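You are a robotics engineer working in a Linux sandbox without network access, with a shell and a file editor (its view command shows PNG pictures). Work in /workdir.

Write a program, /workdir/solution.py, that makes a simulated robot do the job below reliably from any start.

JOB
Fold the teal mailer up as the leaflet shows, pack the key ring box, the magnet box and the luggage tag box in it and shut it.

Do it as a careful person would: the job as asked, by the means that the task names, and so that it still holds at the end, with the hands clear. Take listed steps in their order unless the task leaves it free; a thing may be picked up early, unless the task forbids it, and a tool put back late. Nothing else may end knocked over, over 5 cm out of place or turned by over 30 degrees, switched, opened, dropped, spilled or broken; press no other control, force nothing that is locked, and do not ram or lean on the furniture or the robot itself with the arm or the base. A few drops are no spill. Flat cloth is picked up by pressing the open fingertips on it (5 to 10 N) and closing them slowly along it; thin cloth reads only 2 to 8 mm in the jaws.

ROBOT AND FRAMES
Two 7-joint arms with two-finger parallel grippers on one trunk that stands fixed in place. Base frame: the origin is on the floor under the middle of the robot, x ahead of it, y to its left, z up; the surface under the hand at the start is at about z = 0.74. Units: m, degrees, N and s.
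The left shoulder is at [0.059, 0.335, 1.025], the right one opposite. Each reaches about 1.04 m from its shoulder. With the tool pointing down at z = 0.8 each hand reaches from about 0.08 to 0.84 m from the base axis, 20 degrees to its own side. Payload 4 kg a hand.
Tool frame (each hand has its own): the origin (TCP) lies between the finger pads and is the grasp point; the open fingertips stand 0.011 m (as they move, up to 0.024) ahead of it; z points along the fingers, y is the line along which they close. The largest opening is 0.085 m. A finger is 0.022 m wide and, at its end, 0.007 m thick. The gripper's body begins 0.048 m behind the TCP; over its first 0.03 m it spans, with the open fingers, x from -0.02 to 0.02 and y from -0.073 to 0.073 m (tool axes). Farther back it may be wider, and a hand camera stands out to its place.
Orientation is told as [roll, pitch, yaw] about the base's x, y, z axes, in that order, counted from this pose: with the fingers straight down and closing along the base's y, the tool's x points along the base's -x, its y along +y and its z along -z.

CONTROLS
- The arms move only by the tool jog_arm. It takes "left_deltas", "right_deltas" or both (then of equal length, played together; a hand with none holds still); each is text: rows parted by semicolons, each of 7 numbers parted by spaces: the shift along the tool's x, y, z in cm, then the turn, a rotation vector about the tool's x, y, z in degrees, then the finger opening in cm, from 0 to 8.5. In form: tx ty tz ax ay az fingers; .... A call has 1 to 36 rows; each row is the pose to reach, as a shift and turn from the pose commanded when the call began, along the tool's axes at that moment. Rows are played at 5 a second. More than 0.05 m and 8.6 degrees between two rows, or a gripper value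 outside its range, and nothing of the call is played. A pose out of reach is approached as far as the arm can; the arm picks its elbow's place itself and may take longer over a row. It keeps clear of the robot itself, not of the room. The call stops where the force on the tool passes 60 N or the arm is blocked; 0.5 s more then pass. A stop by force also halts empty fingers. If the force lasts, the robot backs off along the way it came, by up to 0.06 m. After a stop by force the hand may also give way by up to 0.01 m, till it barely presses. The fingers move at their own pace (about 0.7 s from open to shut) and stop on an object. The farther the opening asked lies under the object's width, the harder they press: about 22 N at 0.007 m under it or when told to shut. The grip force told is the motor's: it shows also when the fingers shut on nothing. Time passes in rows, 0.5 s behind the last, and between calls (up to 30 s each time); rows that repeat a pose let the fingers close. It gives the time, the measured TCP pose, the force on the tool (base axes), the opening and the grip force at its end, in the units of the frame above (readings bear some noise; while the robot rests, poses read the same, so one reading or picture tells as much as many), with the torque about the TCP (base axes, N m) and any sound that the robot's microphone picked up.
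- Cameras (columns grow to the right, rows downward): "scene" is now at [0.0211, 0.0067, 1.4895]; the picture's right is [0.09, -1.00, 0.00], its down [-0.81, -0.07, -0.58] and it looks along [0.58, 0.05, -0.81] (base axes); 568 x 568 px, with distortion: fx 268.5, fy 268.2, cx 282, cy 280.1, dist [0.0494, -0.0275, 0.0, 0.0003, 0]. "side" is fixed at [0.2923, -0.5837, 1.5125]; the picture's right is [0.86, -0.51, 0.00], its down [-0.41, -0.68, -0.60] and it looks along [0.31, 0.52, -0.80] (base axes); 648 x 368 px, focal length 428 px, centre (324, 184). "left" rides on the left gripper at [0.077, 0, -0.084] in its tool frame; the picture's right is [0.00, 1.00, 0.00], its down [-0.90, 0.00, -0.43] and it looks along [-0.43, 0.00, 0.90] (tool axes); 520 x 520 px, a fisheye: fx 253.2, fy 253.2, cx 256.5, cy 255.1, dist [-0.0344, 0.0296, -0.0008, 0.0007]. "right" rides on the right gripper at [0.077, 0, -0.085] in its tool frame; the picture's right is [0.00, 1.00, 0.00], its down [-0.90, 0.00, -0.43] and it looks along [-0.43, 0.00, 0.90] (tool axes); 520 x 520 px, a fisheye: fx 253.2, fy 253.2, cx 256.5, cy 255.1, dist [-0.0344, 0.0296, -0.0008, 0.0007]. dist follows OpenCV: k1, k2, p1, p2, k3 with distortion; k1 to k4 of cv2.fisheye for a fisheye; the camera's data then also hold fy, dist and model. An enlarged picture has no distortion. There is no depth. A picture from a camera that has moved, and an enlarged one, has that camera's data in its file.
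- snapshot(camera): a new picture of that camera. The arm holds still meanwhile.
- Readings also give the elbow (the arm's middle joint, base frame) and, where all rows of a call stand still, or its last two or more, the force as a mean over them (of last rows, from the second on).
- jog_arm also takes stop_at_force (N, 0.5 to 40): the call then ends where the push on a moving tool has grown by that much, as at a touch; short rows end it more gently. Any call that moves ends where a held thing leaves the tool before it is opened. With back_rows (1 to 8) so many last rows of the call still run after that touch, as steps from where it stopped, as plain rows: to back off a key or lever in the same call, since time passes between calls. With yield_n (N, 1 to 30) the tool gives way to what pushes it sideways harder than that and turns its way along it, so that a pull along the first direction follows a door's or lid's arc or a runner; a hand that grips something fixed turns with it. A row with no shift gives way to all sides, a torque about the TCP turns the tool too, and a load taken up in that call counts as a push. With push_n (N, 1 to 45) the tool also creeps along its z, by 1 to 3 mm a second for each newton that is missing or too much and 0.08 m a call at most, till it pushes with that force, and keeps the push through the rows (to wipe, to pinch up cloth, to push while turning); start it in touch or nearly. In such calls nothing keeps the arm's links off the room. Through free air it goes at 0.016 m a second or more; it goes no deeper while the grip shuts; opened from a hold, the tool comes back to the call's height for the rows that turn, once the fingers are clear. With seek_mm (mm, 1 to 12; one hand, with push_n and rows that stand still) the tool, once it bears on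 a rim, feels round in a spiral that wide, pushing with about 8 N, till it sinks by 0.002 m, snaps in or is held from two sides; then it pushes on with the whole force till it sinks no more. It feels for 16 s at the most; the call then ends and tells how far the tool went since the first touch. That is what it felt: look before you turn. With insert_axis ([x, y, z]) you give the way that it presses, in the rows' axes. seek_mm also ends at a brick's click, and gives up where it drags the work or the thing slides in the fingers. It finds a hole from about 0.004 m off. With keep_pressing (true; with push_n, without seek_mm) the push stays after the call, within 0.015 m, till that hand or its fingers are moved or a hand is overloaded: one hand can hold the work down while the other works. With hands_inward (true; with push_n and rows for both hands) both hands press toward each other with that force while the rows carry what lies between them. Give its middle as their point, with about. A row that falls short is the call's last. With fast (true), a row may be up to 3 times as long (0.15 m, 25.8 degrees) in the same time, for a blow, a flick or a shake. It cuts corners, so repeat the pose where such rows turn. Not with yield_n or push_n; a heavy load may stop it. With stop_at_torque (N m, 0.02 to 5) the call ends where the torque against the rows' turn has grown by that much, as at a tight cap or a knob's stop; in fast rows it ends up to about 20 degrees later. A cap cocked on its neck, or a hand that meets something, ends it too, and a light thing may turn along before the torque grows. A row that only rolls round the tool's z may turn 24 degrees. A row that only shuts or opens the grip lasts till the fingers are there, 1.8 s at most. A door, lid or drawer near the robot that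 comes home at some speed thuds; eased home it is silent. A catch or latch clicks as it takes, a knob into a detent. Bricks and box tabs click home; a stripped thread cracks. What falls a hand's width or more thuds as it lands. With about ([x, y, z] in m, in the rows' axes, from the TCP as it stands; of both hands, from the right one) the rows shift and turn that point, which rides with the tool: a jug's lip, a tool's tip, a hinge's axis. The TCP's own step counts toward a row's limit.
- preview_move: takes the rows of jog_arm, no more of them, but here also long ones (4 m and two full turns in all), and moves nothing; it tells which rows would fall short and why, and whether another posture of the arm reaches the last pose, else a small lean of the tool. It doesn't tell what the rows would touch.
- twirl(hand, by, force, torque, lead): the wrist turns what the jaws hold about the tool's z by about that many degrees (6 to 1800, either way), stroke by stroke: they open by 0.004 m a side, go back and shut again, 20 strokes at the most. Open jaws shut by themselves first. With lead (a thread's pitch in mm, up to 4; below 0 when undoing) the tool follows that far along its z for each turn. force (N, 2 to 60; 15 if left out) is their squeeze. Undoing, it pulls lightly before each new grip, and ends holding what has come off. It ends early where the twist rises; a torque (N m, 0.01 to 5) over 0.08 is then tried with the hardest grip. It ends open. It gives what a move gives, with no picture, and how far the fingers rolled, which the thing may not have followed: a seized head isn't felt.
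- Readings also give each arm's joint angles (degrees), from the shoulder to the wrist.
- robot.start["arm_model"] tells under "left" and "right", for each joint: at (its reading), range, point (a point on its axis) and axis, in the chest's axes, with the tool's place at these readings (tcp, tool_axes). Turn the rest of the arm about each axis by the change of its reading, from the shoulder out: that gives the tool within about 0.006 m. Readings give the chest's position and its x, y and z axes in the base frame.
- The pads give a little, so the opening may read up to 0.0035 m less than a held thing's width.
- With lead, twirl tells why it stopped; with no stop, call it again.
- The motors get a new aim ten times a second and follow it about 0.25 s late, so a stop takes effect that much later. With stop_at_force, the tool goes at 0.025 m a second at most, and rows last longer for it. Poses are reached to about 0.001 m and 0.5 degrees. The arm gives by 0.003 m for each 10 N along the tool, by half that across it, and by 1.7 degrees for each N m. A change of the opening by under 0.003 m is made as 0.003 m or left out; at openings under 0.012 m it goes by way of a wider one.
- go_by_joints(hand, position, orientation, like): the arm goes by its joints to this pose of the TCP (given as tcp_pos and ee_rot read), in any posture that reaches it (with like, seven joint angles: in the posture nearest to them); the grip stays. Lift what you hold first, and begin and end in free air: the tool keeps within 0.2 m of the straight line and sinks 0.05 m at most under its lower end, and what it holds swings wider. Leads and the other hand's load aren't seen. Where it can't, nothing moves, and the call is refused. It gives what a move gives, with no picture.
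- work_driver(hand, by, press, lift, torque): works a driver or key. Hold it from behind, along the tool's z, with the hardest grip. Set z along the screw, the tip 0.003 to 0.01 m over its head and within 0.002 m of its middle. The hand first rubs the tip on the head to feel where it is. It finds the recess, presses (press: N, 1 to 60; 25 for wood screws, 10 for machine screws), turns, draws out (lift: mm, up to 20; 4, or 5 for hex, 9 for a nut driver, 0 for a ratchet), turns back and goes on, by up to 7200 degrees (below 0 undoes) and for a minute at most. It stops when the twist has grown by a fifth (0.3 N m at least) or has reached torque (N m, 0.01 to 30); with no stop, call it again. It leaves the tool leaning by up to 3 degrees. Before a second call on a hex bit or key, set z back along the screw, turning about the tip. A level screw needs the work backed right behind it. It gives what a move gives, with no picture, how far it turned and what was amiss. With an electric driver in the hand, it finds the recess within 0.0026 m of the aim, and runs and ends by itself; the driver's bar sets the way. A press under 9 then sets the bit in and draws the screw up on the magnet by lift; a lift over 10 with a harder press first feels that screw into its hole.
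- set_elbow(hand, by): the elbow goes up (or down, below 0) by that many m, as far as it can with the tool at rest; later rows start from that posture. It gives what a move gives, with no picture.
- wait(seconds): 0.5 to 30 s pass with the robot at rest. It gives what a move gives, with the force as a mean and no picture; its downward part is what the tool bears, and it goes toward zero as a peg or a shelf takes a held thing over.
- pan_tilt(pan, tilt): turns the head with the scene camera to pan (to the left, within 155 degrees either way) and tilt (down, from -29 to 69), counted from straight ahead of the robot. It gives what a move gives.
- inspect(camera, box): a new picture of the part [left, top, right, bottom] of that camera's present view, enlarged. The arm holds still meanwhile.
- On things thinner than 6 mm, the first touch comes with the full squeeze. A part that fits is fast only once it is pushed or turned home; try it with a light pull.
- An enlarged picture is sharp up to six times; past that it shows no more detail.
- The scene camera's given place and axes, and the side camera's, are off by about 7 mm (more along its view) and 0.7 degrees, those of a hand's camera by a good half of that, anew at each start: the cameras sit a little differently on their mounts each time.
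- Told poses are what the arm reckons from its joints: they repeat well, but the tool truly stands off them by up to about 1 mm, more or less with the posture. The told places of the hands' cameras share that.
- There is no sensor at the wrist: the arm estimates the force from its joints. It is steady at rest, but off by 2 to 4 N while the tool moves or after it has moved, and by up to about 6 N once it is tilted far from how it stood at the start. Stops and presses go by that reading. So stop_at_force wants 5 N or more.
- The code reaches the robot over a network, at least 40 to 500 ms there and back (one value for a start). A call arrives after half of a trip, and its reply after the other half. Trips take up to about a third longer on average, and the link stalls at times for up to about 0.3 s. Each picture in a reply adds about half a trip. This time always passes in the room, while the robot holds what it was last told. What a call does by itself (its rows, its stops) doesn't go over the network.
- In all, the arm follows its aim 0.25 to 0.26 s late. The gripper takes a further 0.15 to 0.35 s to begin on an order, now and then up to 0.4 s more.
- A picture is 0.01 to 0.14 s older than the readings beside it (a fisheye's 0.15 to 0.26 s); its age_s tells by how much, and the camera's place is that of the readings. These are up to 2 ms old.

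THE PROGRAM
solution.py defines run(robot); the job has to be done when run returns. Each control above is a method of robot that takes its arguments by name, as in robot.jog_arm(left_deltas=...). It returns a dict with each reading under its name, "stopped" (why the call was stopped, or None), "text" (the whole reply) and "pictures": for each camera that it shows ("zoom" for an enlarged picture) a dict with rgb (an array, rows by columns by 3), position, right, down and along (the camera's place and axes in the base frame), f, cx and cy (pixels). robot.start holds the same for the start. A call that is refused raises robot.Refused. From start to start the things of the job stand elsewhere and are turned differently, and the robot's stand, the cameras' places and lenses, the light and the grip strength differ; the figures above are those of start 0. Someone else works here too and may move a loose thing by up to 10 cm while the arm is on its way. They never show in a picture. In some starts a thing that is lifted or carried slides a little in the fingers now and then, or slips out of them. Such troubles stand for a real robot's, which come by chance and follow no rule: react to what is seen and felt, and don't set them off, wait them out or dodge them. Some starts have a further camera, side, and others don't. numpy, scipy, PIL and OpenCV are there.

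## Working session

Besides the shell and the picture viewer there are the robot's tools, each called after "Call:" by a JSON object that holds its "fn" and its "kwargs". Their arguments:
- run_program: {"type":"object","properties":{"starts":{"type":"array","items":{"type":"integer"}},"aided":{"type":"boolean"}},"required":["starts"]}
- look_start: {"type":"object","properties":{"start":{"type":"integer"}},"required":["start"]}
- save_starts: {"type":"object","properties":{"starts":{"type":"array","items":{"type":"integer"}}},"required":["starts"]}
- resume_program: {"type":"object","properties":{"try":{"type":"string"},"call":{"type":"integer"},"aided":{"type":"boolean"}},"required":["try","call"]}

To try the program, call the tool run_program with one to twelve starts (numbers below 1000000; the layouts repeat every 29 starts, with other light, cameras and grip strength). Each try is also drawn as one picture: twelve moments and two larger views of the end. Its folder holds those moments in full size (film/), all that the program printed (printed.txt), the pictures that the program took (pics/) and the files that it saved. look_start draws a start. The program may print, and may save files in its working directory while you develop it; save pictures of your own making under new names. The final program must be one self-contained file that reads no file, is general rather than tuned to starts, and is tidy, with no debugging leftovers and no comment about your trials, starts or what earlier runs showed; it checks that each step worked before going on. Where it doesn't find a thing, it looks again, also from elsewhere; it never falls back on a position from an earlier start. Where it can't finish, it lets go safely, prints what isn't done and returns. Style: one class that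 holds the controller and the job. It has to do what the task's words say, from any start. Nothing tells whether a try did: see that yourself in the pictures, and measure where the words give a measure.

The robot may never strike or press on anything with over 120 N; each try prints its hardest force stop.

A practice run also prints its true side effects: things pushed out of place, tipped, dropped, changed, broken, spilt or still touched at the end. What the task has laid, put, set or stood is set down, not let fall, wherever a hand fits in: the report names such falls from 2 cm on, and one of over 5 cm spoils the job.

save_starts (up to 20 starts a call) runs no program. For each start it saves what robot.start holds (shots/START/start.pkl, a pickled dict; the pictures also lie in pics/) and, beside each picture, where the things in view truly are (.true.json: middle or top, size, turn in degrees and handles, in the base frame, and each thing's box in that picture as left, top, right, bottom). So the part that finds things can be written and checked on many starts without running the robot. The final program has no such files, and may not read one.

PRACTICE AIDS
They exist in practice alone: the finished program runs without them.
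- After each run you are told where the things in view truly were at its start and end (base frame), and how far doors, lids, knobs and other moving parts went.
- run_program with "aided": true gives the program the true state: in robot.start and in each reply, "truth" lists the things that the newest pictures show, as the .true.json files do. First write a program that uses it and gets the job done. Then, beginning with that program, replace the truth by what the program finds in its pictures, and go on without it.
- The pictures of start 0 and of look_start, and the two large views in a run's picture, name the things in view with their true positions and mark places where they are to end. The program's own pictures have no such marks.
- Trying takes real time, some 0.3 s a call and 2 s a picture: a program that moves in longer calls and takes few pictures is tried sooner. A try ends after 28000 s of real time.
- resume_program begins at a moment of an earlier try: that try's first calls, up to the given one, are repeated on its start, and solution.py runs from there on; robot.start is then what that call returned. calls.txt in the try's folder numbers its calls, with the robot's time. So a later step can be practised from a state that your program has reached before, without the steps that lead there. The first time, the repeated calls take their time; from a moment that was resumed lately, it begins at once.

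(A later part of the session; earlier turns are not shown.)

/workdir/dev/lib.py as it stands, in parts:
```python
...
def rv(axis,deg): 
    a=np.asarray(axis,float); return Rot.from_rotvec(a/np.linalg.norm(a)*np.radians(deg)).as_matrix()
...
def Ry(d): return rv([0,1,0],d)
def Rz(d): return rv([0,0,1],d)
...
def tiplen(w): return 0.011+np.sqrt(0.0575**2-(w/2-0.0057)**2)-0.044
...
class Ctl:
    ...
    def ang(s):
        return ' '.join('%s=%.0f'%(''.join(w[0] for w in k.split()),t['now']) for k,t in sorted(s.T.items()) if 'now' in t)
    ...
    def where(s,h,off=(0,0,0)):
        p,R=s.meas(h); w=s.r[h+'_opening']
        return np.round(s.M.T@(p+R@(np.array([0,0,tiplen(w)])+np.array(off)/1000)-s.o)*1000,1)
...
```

View /workdir/m.png

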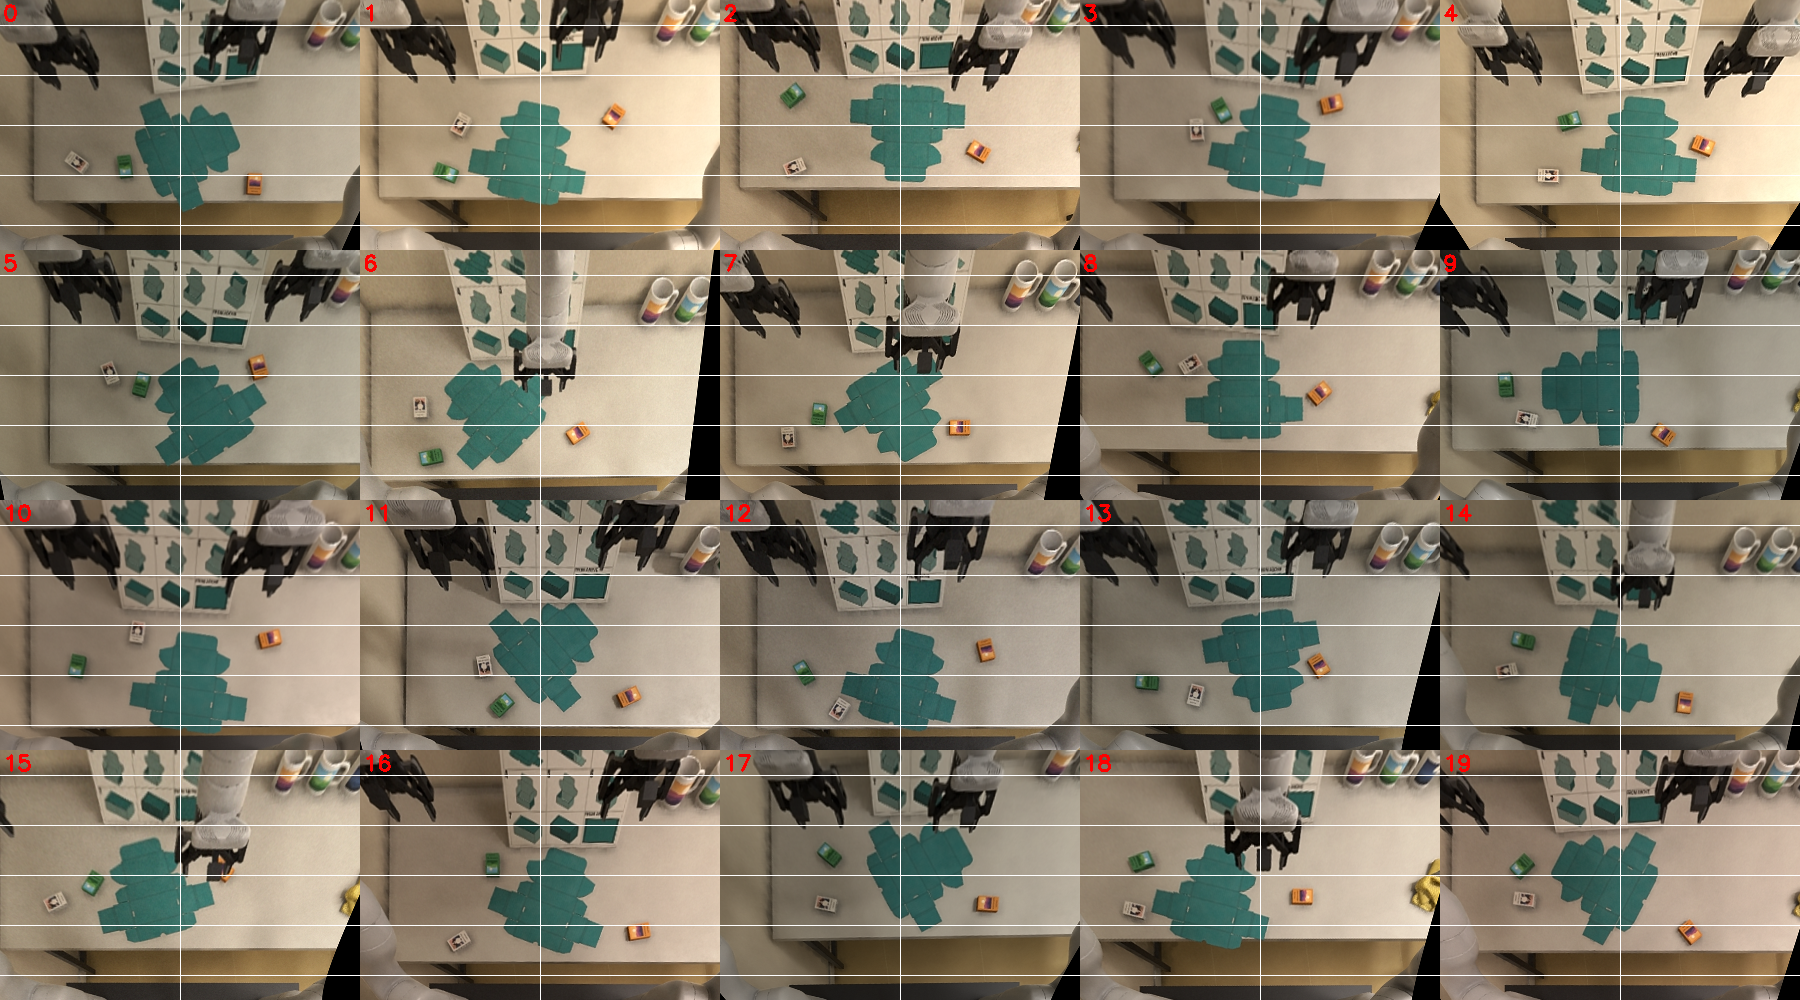

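```bash
cd /workdir; cat > dev/geo.py <<'E'
"""offline helpers: arm kinematics, mailer model, gripper clearance"""
import numpy as np, pickle
from scipy.spatial.transform import Rotation as Rot
from lib import *
import cv2
PT=np.array([[.06,.33,-.1284],[.06,.3354,0],[.06,.3417,.2104],[.06,.3353,.4208],[.06,.329,.6292],[.06,.3288,.7351],[.06,.3286,.9025]])
AX=np.array([[0,0,-1.],[0,1,0],[0,0,1],[0,1,0],[0,0,1],[0,1,0],[0,0,1]])
LO=np.array([-175,-126,-175,2,-175,-117,-175.]); HI=np.array([175,126,175,145,175,117,175.])
def fk(h,q):
    sg=1 if h=='left' else -1
    R=np.eye(3); t=np.array([0,0,1.0249]); P=[];A=[]
    for p,a,x in zip(PT*[1,sg,1],AX*[1,1,sg],np.radians(q)):
        P.append(R@p+t); A.append(R@a)
        K=np.array([[0,-a[2],a[1]],[a[2],0,-a[0]],[-a[1],a[0],0]]); E=np.eye(3)+np.sin(x)*K+(1-np.cos(x))*K@K
        t=t+R@(p-E@p); R=R@E
    return R@np.array([.06,.3286*sg,1.0446])+t,R@np.diag([-1.,-1,1]),np.array(P),np.array(A)
def ik(h,p,R,q0,it=60):
    q=np.array(q0,float)
    for k in range(it):
        t,Q,P,A=fk(h,q); e=np.r_[p-t,0.3*Rot.from_matrix(R@Q.T).as_rotvec()]
        if np.linalg.norm(e)<2e-4: break
        J=np.vstack([np.cross(A,t-P).T,0.3*A.T])
        W=np.ones(7)
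        for _ in range(2):
            Jw=J*W; d=W*(Jw.T@np.linalg.solve(Jw@Jw.T+1e-4*np.eye(6),e)); d=np.degrees(d)
            W=np.where(((q>HI-4)&(d>0))|((q<LO+4)&(d<0)),0.03,W)
        d*=min(1,15/np.abs(d).max()); q=np.clip(q+d,LO+1,HI-1)
    return q,np.linalg.norm(e)
READY=[-22,18,-35,98,11,68,-15]
# panels: name -> (parent, pivot, axis, polygon), flat coordinates in mm
def panels():
    P={'floor':(None,None,None,[(-98.2,-51.5),(98.2,-51.5),(98.2,51.5),(-98.2,51.5)]),
     'fw':('floor',(0,-51.5),(-1,0),[(-95,-51.5),(-95,-114.7),(-11,-114.7),(-8,-107),(0,-103.7),(8,-107),(11,-114.7),(95,-114.7),(95,-51.5)]),
     'bw':('floor',(0,51.5),(1,0),[(-95,51.5),(95,51.5),(95,114.5),(-95,114.5)]),
     'l':('bw',(0,114.5),(1,0),[(-87,114.5),(87,114.5),(87,214.3),(-87,214.3)]),
     'tf':('l',(0,214.3),(1,0),[(-82,214.3),(82,214.3),(82,251),(76,264.5),(63,270.3),(-63,270.3),(-76,264.5),(-82,251)])}
    for n,s in (('r',1),('l',-1)):
        m=lambda pts:[(s*x,y) for x,y in pts]
        ear=[(95,54),(138,54),(141.5,57.5),(141.5,97),(118,110.5),(95,112.5)]
        P[n+'be']=('bw',(95*s,0),(0,-s),m(ear)); P[n+'fe']=('fw',(95*s,0),(0,-s),m([(x,-y) for x,y in ear]))
        P[n+'lw']=('l',(87*s,0),(0,-s),m([(87,117.5),(100,120.5),(114,129),(127,141.5),(140,158),(140,188),(87,207.5)]))
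        P[n+'ow']=('floor',(98.2*s,0),(0,-s),m([(98.2,-52.5),(161.3,-52.5),(161.3,52.5),(98.2,52.5)]))
        P[n+'wt']=(n+'ow',(161.3*s,0),(0,-s),m([(161.3,-48.5),(168.1,-48.5),(168.1,48.5),(161.3,48.5)]))
        P[n+'iw']=(n+'wt',(168.1*s,0),(0,-s),m([(168.1,-48.3),(228,-45.3),(228,-11),(231,-9),(231,9),(228,11),(228,45.3),(168.1,48.3)]))
    return P
PAN=panels()
def frames(ang):
    F={}
    for n,(par,piv,ax,_) in PAN.items():
        if par is None: F[n]=(np.eye(3),np.zeros(3)); continue
        R,t=F[par]; E=rv([*ax,0],ang.get(n,0)); p=np.array([*piv,1.5]); F[n]=(R@E,t+R@(p-E@p))
    return F
SAMP={}
for n,(_,_,_,poly) in PAN.items():
    c=np.array(poly,np.float32); pts=[]
    for a,b in zip(c,np.roll(c,-1,0)): pts+=list(np.linspace(a,b,int(np.linalg.norm(b-a)/2)+2))
    pts+=[(x,y) for x in np.arange(c[:,0].min(),c[:,0].max(),4) for y in np.arange(c[:,1].min(),c[:,1].max(),4) if cv2.pointPolygonTest(c,(float(x),float(y)),False)>0]
    SAMP[n]=np.c_[np.array(pts),np.full(len(pts),1.5)]
def cloud(ang):
    F=frames(ang); return {n:SAMP[n]@F[n][0].T+F[n][1] for n in PAN}
def parts(w):
    """boxes (name, centre, half, rot) in the tool frame, mm"""
    tz=tiplen(w/1000)*1000; h=w/2; B=[]; I=np.eye(3)
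    def link(n,a,b,hx,ht):
        a=np.array([0,*a]);b=np.array([0,*b]); d=b-a; L=np.linalg.norm(d); z=d/L
        B.append((n,(a+b)/2,np.array([hx,ht,L/2+ht*0.7]),np.stack([[1,0,0],np.cross(z,[1,0,0]),z],1)))
    f=w/85
    for s in (1,-1):
        B.append(('pad',np.array([0,s*(h+3),tz-19]),np.array([11,3,19]),I))
        B.append(('sup',np.array([0,s*(h+9.5),tz-24]),np.array([8,3.5,17]),I))
        link('lnk',(s*(h+7.5),tz-44),(s*13,-79),18,6)
        link('fol',(s*(h+10),tz-44),(s*(h+26),tz-51),13,6)
        link('cpl',(s*(h+26),tz-51),(s*(57+6*f),-68-23*f),13,6.5)
        link('drv',(s*(57+6*f),-68-23*f),(s*31,-86),8,8)
    B.append(('palm',np.array([0,0,-66]),np.array([13,24,15]),I))
    B.append(('palm',np.array([0,0,-93]),np.array([13,43,15]),I))
    B.append(('block',np.array([-43.5,0,-104]),np.array([12,14,18.5]),I))
    B.append(('cam',np.array([82,0,-103]),np.array([13,13,13]),Ry(-25)))
    B.append(('stalk',np.array([54,0,-118]),np.array([20,5,5]),Ry(-25)))
    B.append(('vis',np.array([55,0,-157]),np.array([23,46,13]),I))
    return B
def sdf(pts,w):
    """pts in the tool frame -> dict part -> distances"""
    D={}
    for n,c,hf,R in parts(w):
        q=np.abs((pts-c)@R)-hf; d=np.linalg.norm(np.maximum(q,0),axis=1)+np.minimum(q.max(1),0)
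        D[n]=np.minimum(D.get(n,1e9),d)
    q=np.stack([np.hypot(pts[:,0],pts[:,1])-39,np.abs(pts[:,2]+230)-124],1)
    D['base']=np.linalg.norm(np.maximum(q,0),axis=1)+np.minimum(q.max(1),0)
    return D
def hull(w):
    pts=[]
    g=np.array([(a,b,c) for a in(-1,0,1) for b in(-1,0,1) for c in(-1,-.5,0,.5,1)])
    for n,c,hf,R in parts(w): pts+=list(c+(g*hf)@R.T)
    pts+=[(39*np.cos(a),39*np.sin(a),z) for a in np.arange(0,6.28,.4) for z in np.arange(-106,-350,-15)]
    return np.array(pts)
def clear(pose,ang,lim=6,other=None):
    """pose = (tcp in mailer mm, R, w mm); returns near pairs"""
    p,R,w=pose; out={}
    for n,pts in cloud(ang).items():
        for k,d in sdf((pts-p)@R,w).items():
            if d.min()-1.5<lim: out[k+':'+n]=round(float(d.min()-1.5),1)
    z=(hull(w)@R.T+p)[:,2].min()
    if z<lim: out['table']=round(float(z),1)
    if other is not None:
        pts=hull(other[2])@other[1].T+other[0]
        d=min(v.min() for v in sdf((pts-p)@R,w).values())
        if d<30: out['hand']=round(float(d),1)
    return out
def mori(yaw=0,lean=0,toward=0):
    x=np.array([np.cos(np.radians(yaw)),np.sin(np.radians(yaw)),0]); z=np.array([0,0,-1.]); t=np.radians(toward)
    return rv([-np.sin(t),np.cos(t),0],lean)@np.stack([x,np.cross(z,x),z],1)
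def mtip(xyz,R,w=0.,off=(0,0,0)): return (np.array(xyz,float)-R@(np.array([0,0,tiplen(w/1000)*1000])+off),R,w)
def reach(h,poses,o=(0.45,0),q0=READY):
    M=Rz(-90); q=np.array(q0,float); out=[]
    cur=fk(h,q)[:2]
    for p,R,w in poses:
        P=np.array([*o,0.74])+M@p/1000; Q=M@R
        v=Rot.from_matrix(cur[1].T@Q).as_rotvec(); n=int(max(np.linalg.norm(v)/0.25,np.linalg.norm(P-cur[0])/0.08))+1
        for k in range(1,n+1): q,e=ik(h,cur[0]+(P-cur[0])*k/n,cur[1]@Rot.from_rotvec(v*k/n).as_matrix(),q)
        cur=(P,Q); out.append((np.round(q).astype(int),round(e*1000,1)))
    return out
E
cd dev; python3 - <<'E'
from geo import *
print(fk('left',READY)[:2])
for x0 in (0.35,0.45,0.55):
  for lean in (30,50,65):
    print(x0,lean,[ (t,reach('right',[mtip((100,0,20),mori(90,lean,t))],(x0,0))[0][1]<1) for t in range(-180,180,30)])
E
```

```text
(array([0.44991409, 0.29765527, 0.99748267]), array([[ 0.99983018, -0.01606537, -0.00902873],
       [-0.0160522 , -0.99986999,  0.00152886],
       [-0.00905212, -0.00138367, -0.99995807]]))
0.35 30 [(-180, np.True_), (-150, np.True_), (-120, np.True_), (-90, np.True_), (-60, np.False_), (-30, np.False_), (0, np.True_), (30, np.True_), (60, np.True_), (90, np.True_), (120, np.True_), (150, np.True_)]
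0.35 50 [(-180, np.True_), (-150, np.True_), (-120, np.True_), (-90, np.False_), (-60, np.False_), (-30, np.False_), (0, np.True_), (30, np.True_), (60, np.True_), (90, np.True_), (120, np.True_), (150, np.True_)]
0.35 65 [(-180, np.True_), (-150, np.True_), (-120, np.True_), (-90, np.False_), (-60, np.False_), (-30, np.False_), (0, np.True_), (30, np.True_), (60, np.True_), (90, np.True_), (120, np.False_), (150, np.True_)]
0.45 30 [(-180, np.True_), (-150, np.True_), (-120, np.True_), (-90, np.True_), (-60, np.True_), (-30, np.True_), (0, np.True_), (30, np.True_), (60, np.True_), (90, np.True_), (120, np.True_), (150, np.True_)]
0.45 50 [(-180, np.True_), (-150, np.True_), (-120, np.True_), (-90, np.True_), (-60, np.False_), (-30, np.True_), (0, np.True_), (30, np.True_), (60, np.True_), (90, np.True_), (120, np.False_), (150, np.True_)]
0.45 65 [(-180, np.True_), (-150, np.True_), (-120, np.True_), (-90, np.False_), (-60, np.False_), (-30, np.True_), (0, np.True_), (30, np.True_), (60, np.True_), (90, np.False_), (120, np.False_), (150, np.False_)]
0.55 30 [(-180, np.True_), (-150, np.True_), (-120, np.True_), (-90, np.True_), (-60, np.True_), (-30, np.True_), (0, np.True_), (30, np.True_), (60, np.True_), (90, np.True_), (120, np.True_), (150, np.True_)]
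0.55 50 [(-180, np.True_), (-150, np.True_), (-120, np.True_), (-90, np.True_), (-60, np.True_), (-30, np.True_), (0, np.True_), (30, np.True_), (60, np.True_), (90, np.False_), (120, np.False_), (150, np.False_)]
0.55 65 [(-180, np.False_), (-150, np.True_), (-120, np.True_), (-90, np.True_), (-60, np.True_), (-30, np.True_), (0, np.True_), (30, np.True_), (60, np.False_), (90, np.False_), (120, np.False_), (150, np.False_)]
```

```bash
cd /workdir; ls; ls dev runs; cat build.sh last.sh mont.py; cat dev/lib.py
```

```text
build.sh
dev
last.sh
m.png
m1.png
mont.py
pics
runs
shots
solution.py
start0
dev:
cam.py
e1.py
e2.py
e3.py
geo.py
lib.py

runs:
002_start4
003_start4
004_start8
005_start8
006_start8
007_start8
008_start8
009_start8
010_start8
011_start8
012_start8
013_start8
014_start8
015_start8
016_start8
017_start8
#!/bin/bash
cat /workdir/dev/lib.py "$@" > /workdir/solution.py
#!/bin/bash
ls -d /workdir/runs/* | tail -${1:-1} | head -1
import sys
from PIL import Image, ImageDraw
def mont(files,out,cols=3,size=560):
    rows=(len(files)+cols-1)//cols
    W=Image.new('RGB',(cols*size,rows*size))
    for i,f in enumerate(files):
        im=Image.open(f).convert('RGB'); im.thumbnail((size,size)) if max(im.size)>size else None
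        if max(im.size)<size:
            s=size/max(im.size); im=im.resize((int(im.size[0]*s),int(im.size[1]*s)),Image.LANCZOS)
        ImageDraw.Draw(im).text((3,3),f.split('/')[-1],fill=(255,255,0))
        W.paste(im,((i%cols)*size,(i//cols)*size))
    W.save(out)
if __name__=='__main__':
    mont(sys.argv[3:],'m.png',int(sys.argv[1]),int(sys.argv[2]))
import numpy as np, cv2, time
np.set_printoptions(suppress=True,linewidth=200)
from scipy.spatial.transform import Rotation as Rot
R0=np.diag([-1.,1.,-1.])
def rv(axis,deg): 
    a=np.asarray(axis,float); return Rot.from_rotvec(a/np.linalg.norm(a)*np.radians(deg)).as_matrix()
def Rx(d): return rv([1,0,0],d)
def Ry(d): return rv([0,1,0],d)
def Rz(d): return rv([0,0,1],d)
def from_rpy(e): return Rot.from_euler('xyz',e,degrees=True).as_matrix()@R0
def to_rpy(R): return Rot.from_matrix(R@R0.T).as_euler('xyz',degrees=True)
def tiplen(w): return 0.011+np.sqrt(0.0575**2-(w/2-0.0057)**2)-0.044
HANDS=('left','right')
class Ctl:
    def __init__(s,robot):
        s.robot=robot; s.r=robot.start; s.cmd={}; s.T={}
        for h in HANDS: s.sync(h); s.cmd[h][2]=min(0.085,s.r[h+'_opening'])
        s.note(s.r)
    def meas(s,h): return np.array(s.r[h+'_tcp_pos'],float),from_rpy(s.r[h+'_ee_rot'])
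    def sync(s,h):
        p,R=s.meas(h); s.cmd[h]=[p,R,s.cmd[h][2] if h in s.cmd else 0.085]
    def note(s,r):
        if 'left_tcp_pos' in r: s.r=r
        for t in r.get('truth',[]) or []: s.T[t['name'].replace('teal mailer ','')]=t
        return r
    def play(s,paths,**kw):
        n=max(len(p) for p in paths.values())
        paths={h:list(p)+[p[-1]]*(n-len(p)) for h,p in paths.items()}
        for i in range(0,n,36):
            args={}
            for h,path in paths.items():
                p0,Ra,_=s.cmd[h]; rows=[]
                for p,R,w in path[i:i+36]:
                    d=Ra.T@(p-p0)*100; a=np.degrees(Rot.from_matrix(Ra.T@R).as_rotvec())
                    rows.append(' '.join('%.3f'%v for v in [*d,*a,np.clip(w*100,0,8.5)]))
                args[h+'_deltas']=';'.join(rows)
            r=s.note(s.robot.jog_arm(**args,**kw))
            for h,path in paths.items(): s.cmd[h]=list(path[i:i+36][-1])
            if r['stopped'] or 'push_n' in kw:
                if r['stopped'] and 'by as much' not in r['stopped']: print('stopped:',r['stopped'][:150])
                for h in paths: s.sync(h)
                return r
        return r
    def line(s,a,b,step=0.04,turn=8):
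        rvv=Rot.from_matrix(a[1].T@b[1]).as_rotvec()
        n=max(1,int(np.ceil(np.linalg.norm(b[0]-a[0])/step-1e-6)),int(np.ceil(np.degrees(np.linalg.norm(rvv))/turn-1e-6)))
        return [(a[0]+(b[0]-a[0])*k/n,a[1]@Rot.from_rotvec(rvv*k/n).as_matrix(),b[2]) for k in range(1,n+1)]
    def through(s,h,poses,step=0.04,turn=8):
        out=[]; a=s.cmd[h]
        for b in poses: out+=s.line(a,b,step,turn); a=b
        return out
    def go(s,step=0.04,turn=8,opts={},**hands):
        return s.play({h:s.through(h,p if isinstance(p,list) else [p],step,turn) for h,p in hands.items()},**opts)
    def frame(s):
        m=s.T['teal mailer']; s.o=np.array([m['centre'][0],m['centre'][1],0.74]); 
        y=np.radians(m['yaw']); ys=[]
        s.M=Rz(np.degrees(y))
    def P(s,x,y,z): return s.o+s.M@np.array([x,y,z])/1000
    def ang(s):
        return ' '.join('%s=%.0f'%(''.join(w[0] for w in k.split()),t['now']) for k,t in sorted(s.T.items()) if 'now' in t)
    def F(s,h): return np.round(s.r[h+'_wrist_force'],1)
    def ori(s,yaw=0,lean=0,toward=0):
        """camera side points to mailer direction yaw (deg, 0=+X); hand leans by lean toward direction 'toward'"""
        x=np.array([np.cos(np.radians(yaw)),np.sin(np.radians(yaw)),0]); z=np.array([0,0,-1.])
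        R=np.stack([x,np.cross(z,x),z],1)
        t=np.radians(toward)
        return s.M@rv([-np.sin(t),np.cos(t),0],lean)@R
    def tip(s,xyz,R,w=0.,off=(0,0,0)):
        """pose that puts the tool point off (mm, from the middle of the tips) at xyz"""
        return (s.P(*xyz)-R@(np.array([0,0,tiplen(w)])+np.array(off)/1000),R,w)
    def where(s,h,off=(0,0,0)):
        p,R=s.meas(h); w=s.r[h+'_opening']
        return np.round(s.M.T@(p+R@(np.array([0,0,tiplen(w)])+np.array(off)/1000)-s.o)*1000,1)
    def shift(s,h,d,w=None):
        p,R,w0=s.cmd[h]; return (p+s.M@np.array(d)/1000,R,w0 if w is None else w)
    def look(s,cam='scene',zoom=True,size=170,at=(0,30,30)):
        if zoom and cam=='scene':
            c=s.robot.start['pictures']['scene'] if 'scene' in s.robot.start.get('pictures',{}) and not hasattr(s,'sc') else s.sc
            d=s.P(*at)-c['position']; z=d@c['along']; u=c['cx']+c['f']*(d@c['right'])/z; v=c['cy']+c['f']*(d@c['down'])/z
            r=s.robot.inspect(camera='scene',box=[int(u-size/2),int(v-size/2),int(u+size/2),int(v+size/2)])
        else: r=s.robot.snapshot(camera=cam)
        return s.note(r)
    def press(s,h,n,rows=4):
        R=s.cmd[h][1]
        return s.go(opts=dict(push_n=n,keep_pressing=True,insert_axis=[float(v) for v in R.T@np.array([0,0,-1.])]),**{h:[tuple(s.cmd[h])]*rows})
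    def hold(s,h,xy,R,n=20,w=0.):
        s.go(**{h:s.tip((*xy,12),R,w)})
        s.go(step=0.002,opts=dict(stop_at_force=8),**{h:s.tip((*xy,-5),R,w)})
        return s.press(h,n)
    def jump(s,h,pose,like):
        r=s.note(s.robot.go_by_joints(hand=h,position=[float(v) for v in pose[0]],orientation=[float(v) for v in to_rpy(pose[1])],like=like))
        s.cmd[h]=[pose[0],pose[1],s.cmd[h][2]]; s.sync(h); return r
    def ready(s):
        for h,sg in (('left',1),('right',-1)):
            s.jump(h,(np.array([0.45,0.3*sg,1.0]),Rz(180)@R0),[-25,25,-35,90,15,70,-10])
    def q(s,h): return np.round(s.r[h+'_joint angles']).astype(int)
```

```bash
cd /workdir; cat dev/geo.py dev/cam.py; cat start0/pics/000_scene.json; ls start0/pics shots/0/pics; cat shots/0/pics/*scene*.true.json | head -c 5000
```

```text
"""offline helpers: arm kinematics, mailer model, gripper clearance"""
import numpy as np, pickle
from scipy.spatial.transform import Rotation as Rot
from lib import *
import cv2
PT=np.array([[.06,.33,-.1284],[.06,.3354,0],[.06,.3417,.2104],[.06,.3353,.4208],[.06,.329,.6292],[.06,.3288,.7351],[.06,.3286,.9025]])
AX=np.array([[0,0,-1.],[0,1,0],[0,0,1],[0,1,0],[0,0,1],[0,1,0],[0,0,1]])
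LO=np.array([-175,-126,-175,2,-175,-117,-175.]); HI=np.array([175,126,175,145,175,117,175.])
def fk(h,q):
    sg=1 if h=='left' else -1
    R=np.eye(3); t=np.array([0,0,1.0249]); P=[];A=[]
    for p,a,x in zip(PT*[1,sg,1],AX*[1,1,sg],np.radians(q)):
        P.append(R@p+t); A.append(R@a)
        K=np.array([[0,-a[2],a[1]],[a[2],0,-a[0]],[-a[1],a[0],0]]); E=np.eye(3)+np.sin(x)*K+(1-np.cos(x))*K@K
        t=t+R@(p-E@p); R=R@E
    return R@np.array([.06,.3286*sg,1.0446])+t,R@np.diag([-1.,-1,1]),np.array(P),np.array(A)
def ik(h,p,R,q0,it=60):
    q=np.array(q0,float)
    for k in range(it):
        t,Q,P,A=fk(h,q); e=np.r_[p-t,0.3*Rot.from_matrix(R@Q.T).as_rotvec()]
        if np.linalg.norm(e)<2e-4: break
        J=np.vstack([np.cross(A,t-P).T,0.3*A.T])
        W=np.ones(7)
        for _ in range(2):
            Jw=J*W; d=W*(Jw.T@np.linalg.solve(Jw@Jw.T+1e-4*np.eye(6),e)); d=np.degrees(d)
            W=np.where(((q>HI-4)&(d>0))|((q<LO+4)&(d<0)),0.03,W)
        d*=min(1,15/np.abs(d).max()); q=np.clip(q+d,LO+1,HI-1)
    return q,np.linalg.norm(e)
READY=[-22,18,-35,98,11,68,-15]
# panels: name -> (parent, pivot, axis, polygon), flat coordinates in mm
def panels():
    P={'floor':(None,None,None,[(-98.2,-51.5),(98.2,-51.5),(98.2,51.5),(-98.2,51.5)]),
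     'fw':('floor',(0,-51.5),(-1,0),[(-95,-51.5),(-95,-114.7),(-11,-114.7),(-8,-107),(0,-103.7),(8,-107),(11,-114.7),(95,-114.7),(95,-51.5)]),
     'bw':('floor',(0,51.5),(1,0),[(-95,51.5),(95,51.5),(95,114.5),(-95,114.5)]),
     'l':('bw',(0,114.5),(1,0),[(-87,114.5),(87,114.5),(87,214.3),(-87,214.3)]),
     'tf':('l',(0,214.3),(1,0),[(-82,214.3),(82,214.3),(82,251),(76,264.5),(63,270.3),(-63,270.3),(-76,264.5),(-82,251)])}
    for n,s in (('r',1),('l',-1)):
        m=lambda pts:[(s*x,y) for x,y in pts]
        ear=[(95,54),(138,54),(141.5,57.5),(141.5,97),(118,110.5),(95,112.5)]
        P[n+'be']=('bw',(95*s,0),(0,-s),m(ear)); P[n+'fe']=('fw',(95*s,0),(0,-s),m([(x,-y) for x,y in ear]))
        P[n+'lw']=('l',(87*s,0),(0,-s),m([(87,117.5),(100,120.5),(114,129),(127,141.5),(140,158),(140,188),(87,207.5)]))
        P[n+'ow']=('floor',(98.2*s,0),(0,-s),m([(98.2,-52.5),(161.3,-52.5),(161.3,52.5),(98.2,52.5)]))
        P[n+'wt']=(n+'ow',(161.3*s,0),(0,-s),m([(161.3,-48.5),(168.1,-48.5),(168.1,48.5),(161.3,48.5)]))
        P[n+'iw']=(n+'wt',(168.1*s,0),(0,-s),m([(168.1,-48.3),(228,-45.3),(228,-11),(231,-9),(231,9),(228,11),(228,45.3),(168.1,48.3)]))
    return P
PAN=panels()
def frames(ang):
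    F={}
    for n,(par,piv,ax,_) in PAN.items():
        if par is None: F[n]=(np.eye(3),np.zeros(3)); continue
        R,t=F[par]; E=rv([*ax,0],ang.get(n,0)); p=np.array([*piv,1.5]); F[n]=(R@E,t+R@(p-E@p))
    return F
SAMP={}
for n,(_,_,_,poly) in PAN.items():
    c=np.array(poly,np.float32); pts=[]
    for a,b in zip(c,np.roll(c,-1,0)): pts+=list(np.linspace(a,b,int(np.linalg.norm(b-a)/2)+2))
    pts+=[(x,y) for x in np.arange(c[:,0].min(),c[:,0].max(),4) for y in np.arange(c[:,1].min(),c[:,1].max(),4) if cv2.pointPolygonTest(c,(float(x),float(y)),False)>0]
    SAMP[n]=np.c_[np.array(pts),np.full(len(pts),1.5)]
def cloud(ang):
    F=frames(ang); return {n:SAMP[n]@F[n][0].T+F[n][1] for n in PAN}
def parts(w):
    """boxes (name, centre, half, rot) in the tool frame, mm"""
    tz=tiplen(w/1000)*1000; h=w/2; B=[]; I=np.eye(3)
    def link(n,a,b,hx,ht):
        a=np.array([0,*a]);b=np.array([0,*b]); d=b-a; L=np.linalg.norm(d); z=d/L
        B.append((n,(a+b)/2,np.array([hx,ht,L/2+ht*0.7]),np.stack([[1,0,0],np.cross(z,[1,0,0]),z],1)))
    f=w/85
    for s in (1,-1):
        B.append(('pad',np.array([0,s*(h+3),tz-19]),np.array([11,3,19]),I))
        B.append(('sup',np.array([0,s*(h+9.5),tz-24]),np.array([8,3.5,17]),I))
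        link('lnk',(s*(h+7.5),tz-44),(s*13,-79),18,6)
        link('fol',(s*(h+10),tz-44),(s*(h+26),tz-51),13,6)
        link('cpl',(s*(h+26),tz-51),(s*(57+6*f),-68-23*f),13,6.5)
        link('drv',(s*(57+6*f),-68-23*f),(s*31,-86),8,8)
    B.append(('palm',np.array([0,0,-66]),np.array([13,24,15]),I))
    B.append(('palm',np.array([0,0,-93]),np.array([13,43,15]),I))
    B.append(('block',np.array([-43.5,0,-104]),np.array([12,14,18.5]),I))
    B.append(('cam',np.array([82,0,-103]),np.array([13,13,13]),Ry(-25)))
    B.append(('stalk',np.array([54,0,-118]),np.array([20,5,5]),Ry(-25)))
    B.append(('vis',np.array([55,0,-157]),np.array([23,46,13]),I))
    return B
def sdf(pts,w):
    """pts in the tool frame -> dict part -> distances"""
    D={}
    for n,c,hf,R in parts(w):
        q=np.abs((pts-c)@R)-hf; d=np.linalg.norm(np.maximum(q,0),axis=1)+np.minimum(q.max(1),0)
        D[n]=np.minimum(D.get(n,1e9),d)
    q=np.stack([np.hypot(pts[:,0],pts[:,1])-39,np.abs(pts[:,2]+230)-124],1)
    D['base']=np.linalg.norm(np.maximum(q,0),axis=1)+np.minimum(q.max(1),0)
    return D
def hull(w):
    pts=[]
    g=np.array([(a,b,c) for a in(-1,0,1) for b in(-1,0,1) for c in(-1,-.5,0,.5,1)])
    for n,c,hf,R in parts(w): pts+=list(c+(g*hf)@R.T)
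    pts+=[(39*np.cos(a),39*np.sin(a),z) for a in np.arange(0,6.28,.4) for z in np.arange(-106,-350,-15)]
    return np.array(pts)
def clear(pose,ang,lim=6,other=None):
    """pose = (tcp in mailer mm, R, w mm); returns near pairs"""
    p,R,w=pose; out={}
    for n,pts in cloud(ang).items():
        for k,d in sdf((pts-p)@R,w).items():
            if d.min()-1.5<lim: out[k+':'+n]=round(float(d.min()-1.5),1)
    z=(hull(w)@R.T+p)[:,2].min()
    if z<lim: out['table']=round(float(z),1)
    if other is not None:
        pts=hull(other[2])@other[1].T+other[0]
        d=min(v.min() for v in sdf((pts-p)@R,w).values())
        if d<30: out['hand']=round(float(d),1)
    return out
def mori(yaw=0,lean=0,toward=0):
    x=np.array([np.cos(np.radians(yaw)),np.sin(np.radians(yaw)),0]); z=np.array([0,0,-1.]); t=np.radians(toward)
    return rv([-np.sin(t),np.cos(t),0],lean)@np.stack([x,np.cross(z,x),z],1)
def mtip(xyz,R,w=0.,off=(0,0,0)): return (np.array(xyz,float)-R@(np.array([0,0,tiplen(w/1000)*1000])+off),R,w)
def reach(h,poses,o=(0.45,0),q0=READY):
    M=Rz(-90); q=np.array(q0,float); out=[]
    cur=fk(h,q)[:2]
    for p,R,w in poses:
        P=np.array([*o,0.74])+M@p/1000; Q=M@R
        v=Rot.from_matrix(cur[1].T@Q).as_rotvec(); n=int(max(np.linalg.norm(v)/0.25,np.linalg.norm(P-cur[0])/0.08))+1
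        for k in range(1,n+1): q,e=ik(h,cur[0]+(P-cur[0])*k/n,cur[1]@Rot.from_rotvec(v*k/n).as_matrix(),q)
        cur=(P,Q); out.append((np.round(q).astype(int),round(e*1000,1)))
    return out
import numpy as np, json, cv2
from PIL import Image
def load(p):
    c=json.load(open(p.replace('.png','.json'))); c['rgb']=np.array(Image.open(p).convert('RGB')); return c
def project(c,P):
    P=np.asarray(P,float); d=P-np.array(c['position'])
    x=d@np.array(c['right']); y=d@np.array(c['down']); z=d@np.array(c['along'])
    k=c.get('dist')
    if c.get('model')=='fisheye':
        r=np.hypot(x,y)+1e-12; th=np.arctan2(r,z); t2=th*th
        s=th*(1+k[0]*t2+k[1]*t2**2+k[2]*t2**3+k[3]*t2**4)/r; a=x*s;b=y*s
    else:
        a=x/z;b=y/z
        if k is not None:
            r2=a*a+b*b; s=1+k[0]*r2+k[1]*r2**2+k[4]*r2**3
            a,b=a*s+2*k[2]*a*b+k[3]*(r2+2*a*a), b*s+k[2]*(r2+2*b*b)+2*k[3]*a*b
    return np.stack([c['cx']+c['f']*a,c['cy']+c.get('fy',c['f'])*b],-1)
def ortho(c,o,yaw,xr,yr,z,res):
    xs=np.arange(xr[0],xr[1],res); ys=np.arange(yr[1],yr[0],-res)
    X,Y=np.meshgrid(xs,ys); cs,sn=np.cos(yaw),np.sin(yaw)
    P=np.stack([o[0]+cs*X-sn*Y,o[1]+sn*X+cs*Y,np.full_like(X,z)],-1)
    uv=project(c,P).astype(np.float32)
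    return cv2.remap(c['rgb'],uv[...,0],uv[...,1],cv2.INTER_CUBIC)
{"position": [0.0211, 0.0067, 1.4895], "right": [0.0863, -0.9963, 0.0], "down": [-0.811, -0.0702, -0.5809], "along": [0.5787, 0.0501, -0.814], "f": 268.5, "cx": 282.0, "cy": 280.1, "fy": 268.2, "dist": [0.0494, -0.0275, 0.0, 0.0003, 0], "model": "radial", "age_s": 0.033}shots/0/pics:
000_left.json
000_left.png
000_left.true.json
000_right.json
000_right.png
000_right.true.json
000_scene.json
000_scene.png
000_scene.true.json
000_side.json
000_side.png
000_side.true.json

start0/pics:
000_left.json
000_left.png
000_right.json
000_right.png
000_scene.json
000_scene.png
000_side.json
000_side.png
{"time_s": 0.0, "things": [{"name": "teal mailer", "centre": [0.482, 0.027, 0.741], "size": [0.196, 0.103, 0.003], "yaw": -158.0, "tilt": 0, "foot_top_z": [0.74, 0.743], "box": [262, 272, 311, 330]}, {"name": "key ring box", "centre": [0.447, 0.402, 0.748], "size": [0.05, 0.08, 0.016], "yaw": 144.0, "tilt": 0, "foot_top_z": [0.74, 0.756], "box": [155, 286, 184, 312]}, {"name": "teal mailer inside", "top": [0.484, 0.024, 0.743], "size": [0.152, 0.076], "yaw": -158.0}, {"name": "magnet box", "centre": [0.364, -0.301, 0.748], "size": [0.055, 0.08, 0.016], "yaw": -93.0, "tilt": 0, "foot_top_z": [0.74, 0.756], "box": [383, 327, 408, 356]}, {"name": "luggage tag box", "centre": [0.432, 0.211, 0.748], "size": [0.052, 0.084, 0.016], "yaw": 97.0, "tilt": 0, "foot_top_z": [0.74, 0.756], "box": [217, 295, 236, 320]}, {"name": "teal mailer lid", "centre": [0.545, -0.125, 0.741], "moves": "turns", "axis": [-0.92, -0.38, 0.0], "pivot": [0.526, -0.078, 0.741], "now": -0.0, "shut_open": [90.0, 0.0], "box": [309, 264, 358, 312]}, {"name": "teal mailer tuck flap", "centre": [0.575, -0.197, 0.741], "handles": [[0.583, -0.215, 0.741]],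 "moves": "turns", "axis": [-0.92, -0.38, 0.0], "pivot": [0.564, -0.171, 0.741], "now": -0.0, "shut_open": [90.0, 0.0], "box": [336, 262, 370, 303]}, {"name": "teal mailer back wall", "centre": [0.514, -0.05, 0.741], "moves": "turns", "axis": [-0.92, -0.38, 0.0], "pivot": [0.502, -0.02, 0.741], "now": -0.0, "shut_open": [90.0, 0.0], "box": [291, 269, 330, 320]}, {"name": "teal mailer right lid wing", "centre": [0.443, -0.167, 0.741], "handles": [[0.426, -0.184, 0.741]], "moves": "turns", "axis": [-0.38, 0.92, 0.0], "pivot": [0.464, -0.156, 0.741], "now": 0.0, "shut_open": [90.0, 0.0], "box": [329, 305, 358, 323]}, {"name": "teal mailer right back ear", "centre": [0.405, -0.093, 0.741], "handles": [[0.388, -0.096, 0.741]], "moves": "turns", "axis": [-0.38, 0.92, 0.0], "pivot": [0.427, -0.086, 0.741], "now": 0.0, "shut_open": [90.0, 0.0], "box": [312, 314, 332, 332]}, {"name": "teal mailer left lid wing", "centre": [0.647, -0.082, 0.741], "handles": [[0.672, -0.083, 0.741]], "moves": "turns", "axis": [0.38, -0.92, 0.0], "pivot": [0.625, -0.09, 0.741], "now": 0.0, "shut_open": [90.0, 0.0], "box": [309, 254, 334, 271]}, {"name": "teal mailer left front ear", "centre": [0.56, 0.148, 0.741], "handles": [[0.577, 0.151, 0.741]], "moves": "turns", "axis": [0.38, -0.92, 0.0], "pivot": [0.538, 0.141, 0.741], "now": -0.0, "shut_open": [90.0, 0.0], "box": [244, 271, 261, 284]}, {"name": "teal mailer left back ear", "centre": [0.622, -0.003, 0.741], "handles": [[0.636, 0.007, 0.741]], "moves": "turns", "axis": [0.38, -0.92, 0.0], "pivot": [0.602, -0.014, 0.741], "now": 0.0, "shut_open": [90.0, 0.0], "box": [288, 260, 308, 272]}, {"name": "teal mailer front wall", "centre": [0.451, 0.104, 0.741], "moves": "turns", "axis": [0.92, 0.38, 0.0], "pivot": [0.463, 0.075, 0.741], "now": 0.0, "shut_open":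 [90.0, 0.0], "box": [245, 280, 279, 335]}, {"name": "teal mailer right outer wall", "centre": [0.362, -0.022, 0.741], "moves": "turns", "axis": [-0.38, 0.92, 0.0], "pivot": [0.392, -0.01, 0.741], "now": -0.0, "shut_open": [90.0, 0.0], "box": [279, 320, 320, 350]}, {"name": "teal mailer left outer wall", "centre": [0.603, 0.077, 0.741], "moves": "turns", "axis": [0.38, -0.92, 0.0], "pivot": [0.573, 0.065, 0.741], "now": -0.0, "shut_open": [90.0, 0.0], "box": [258, 259, 291, 279]}]}
```

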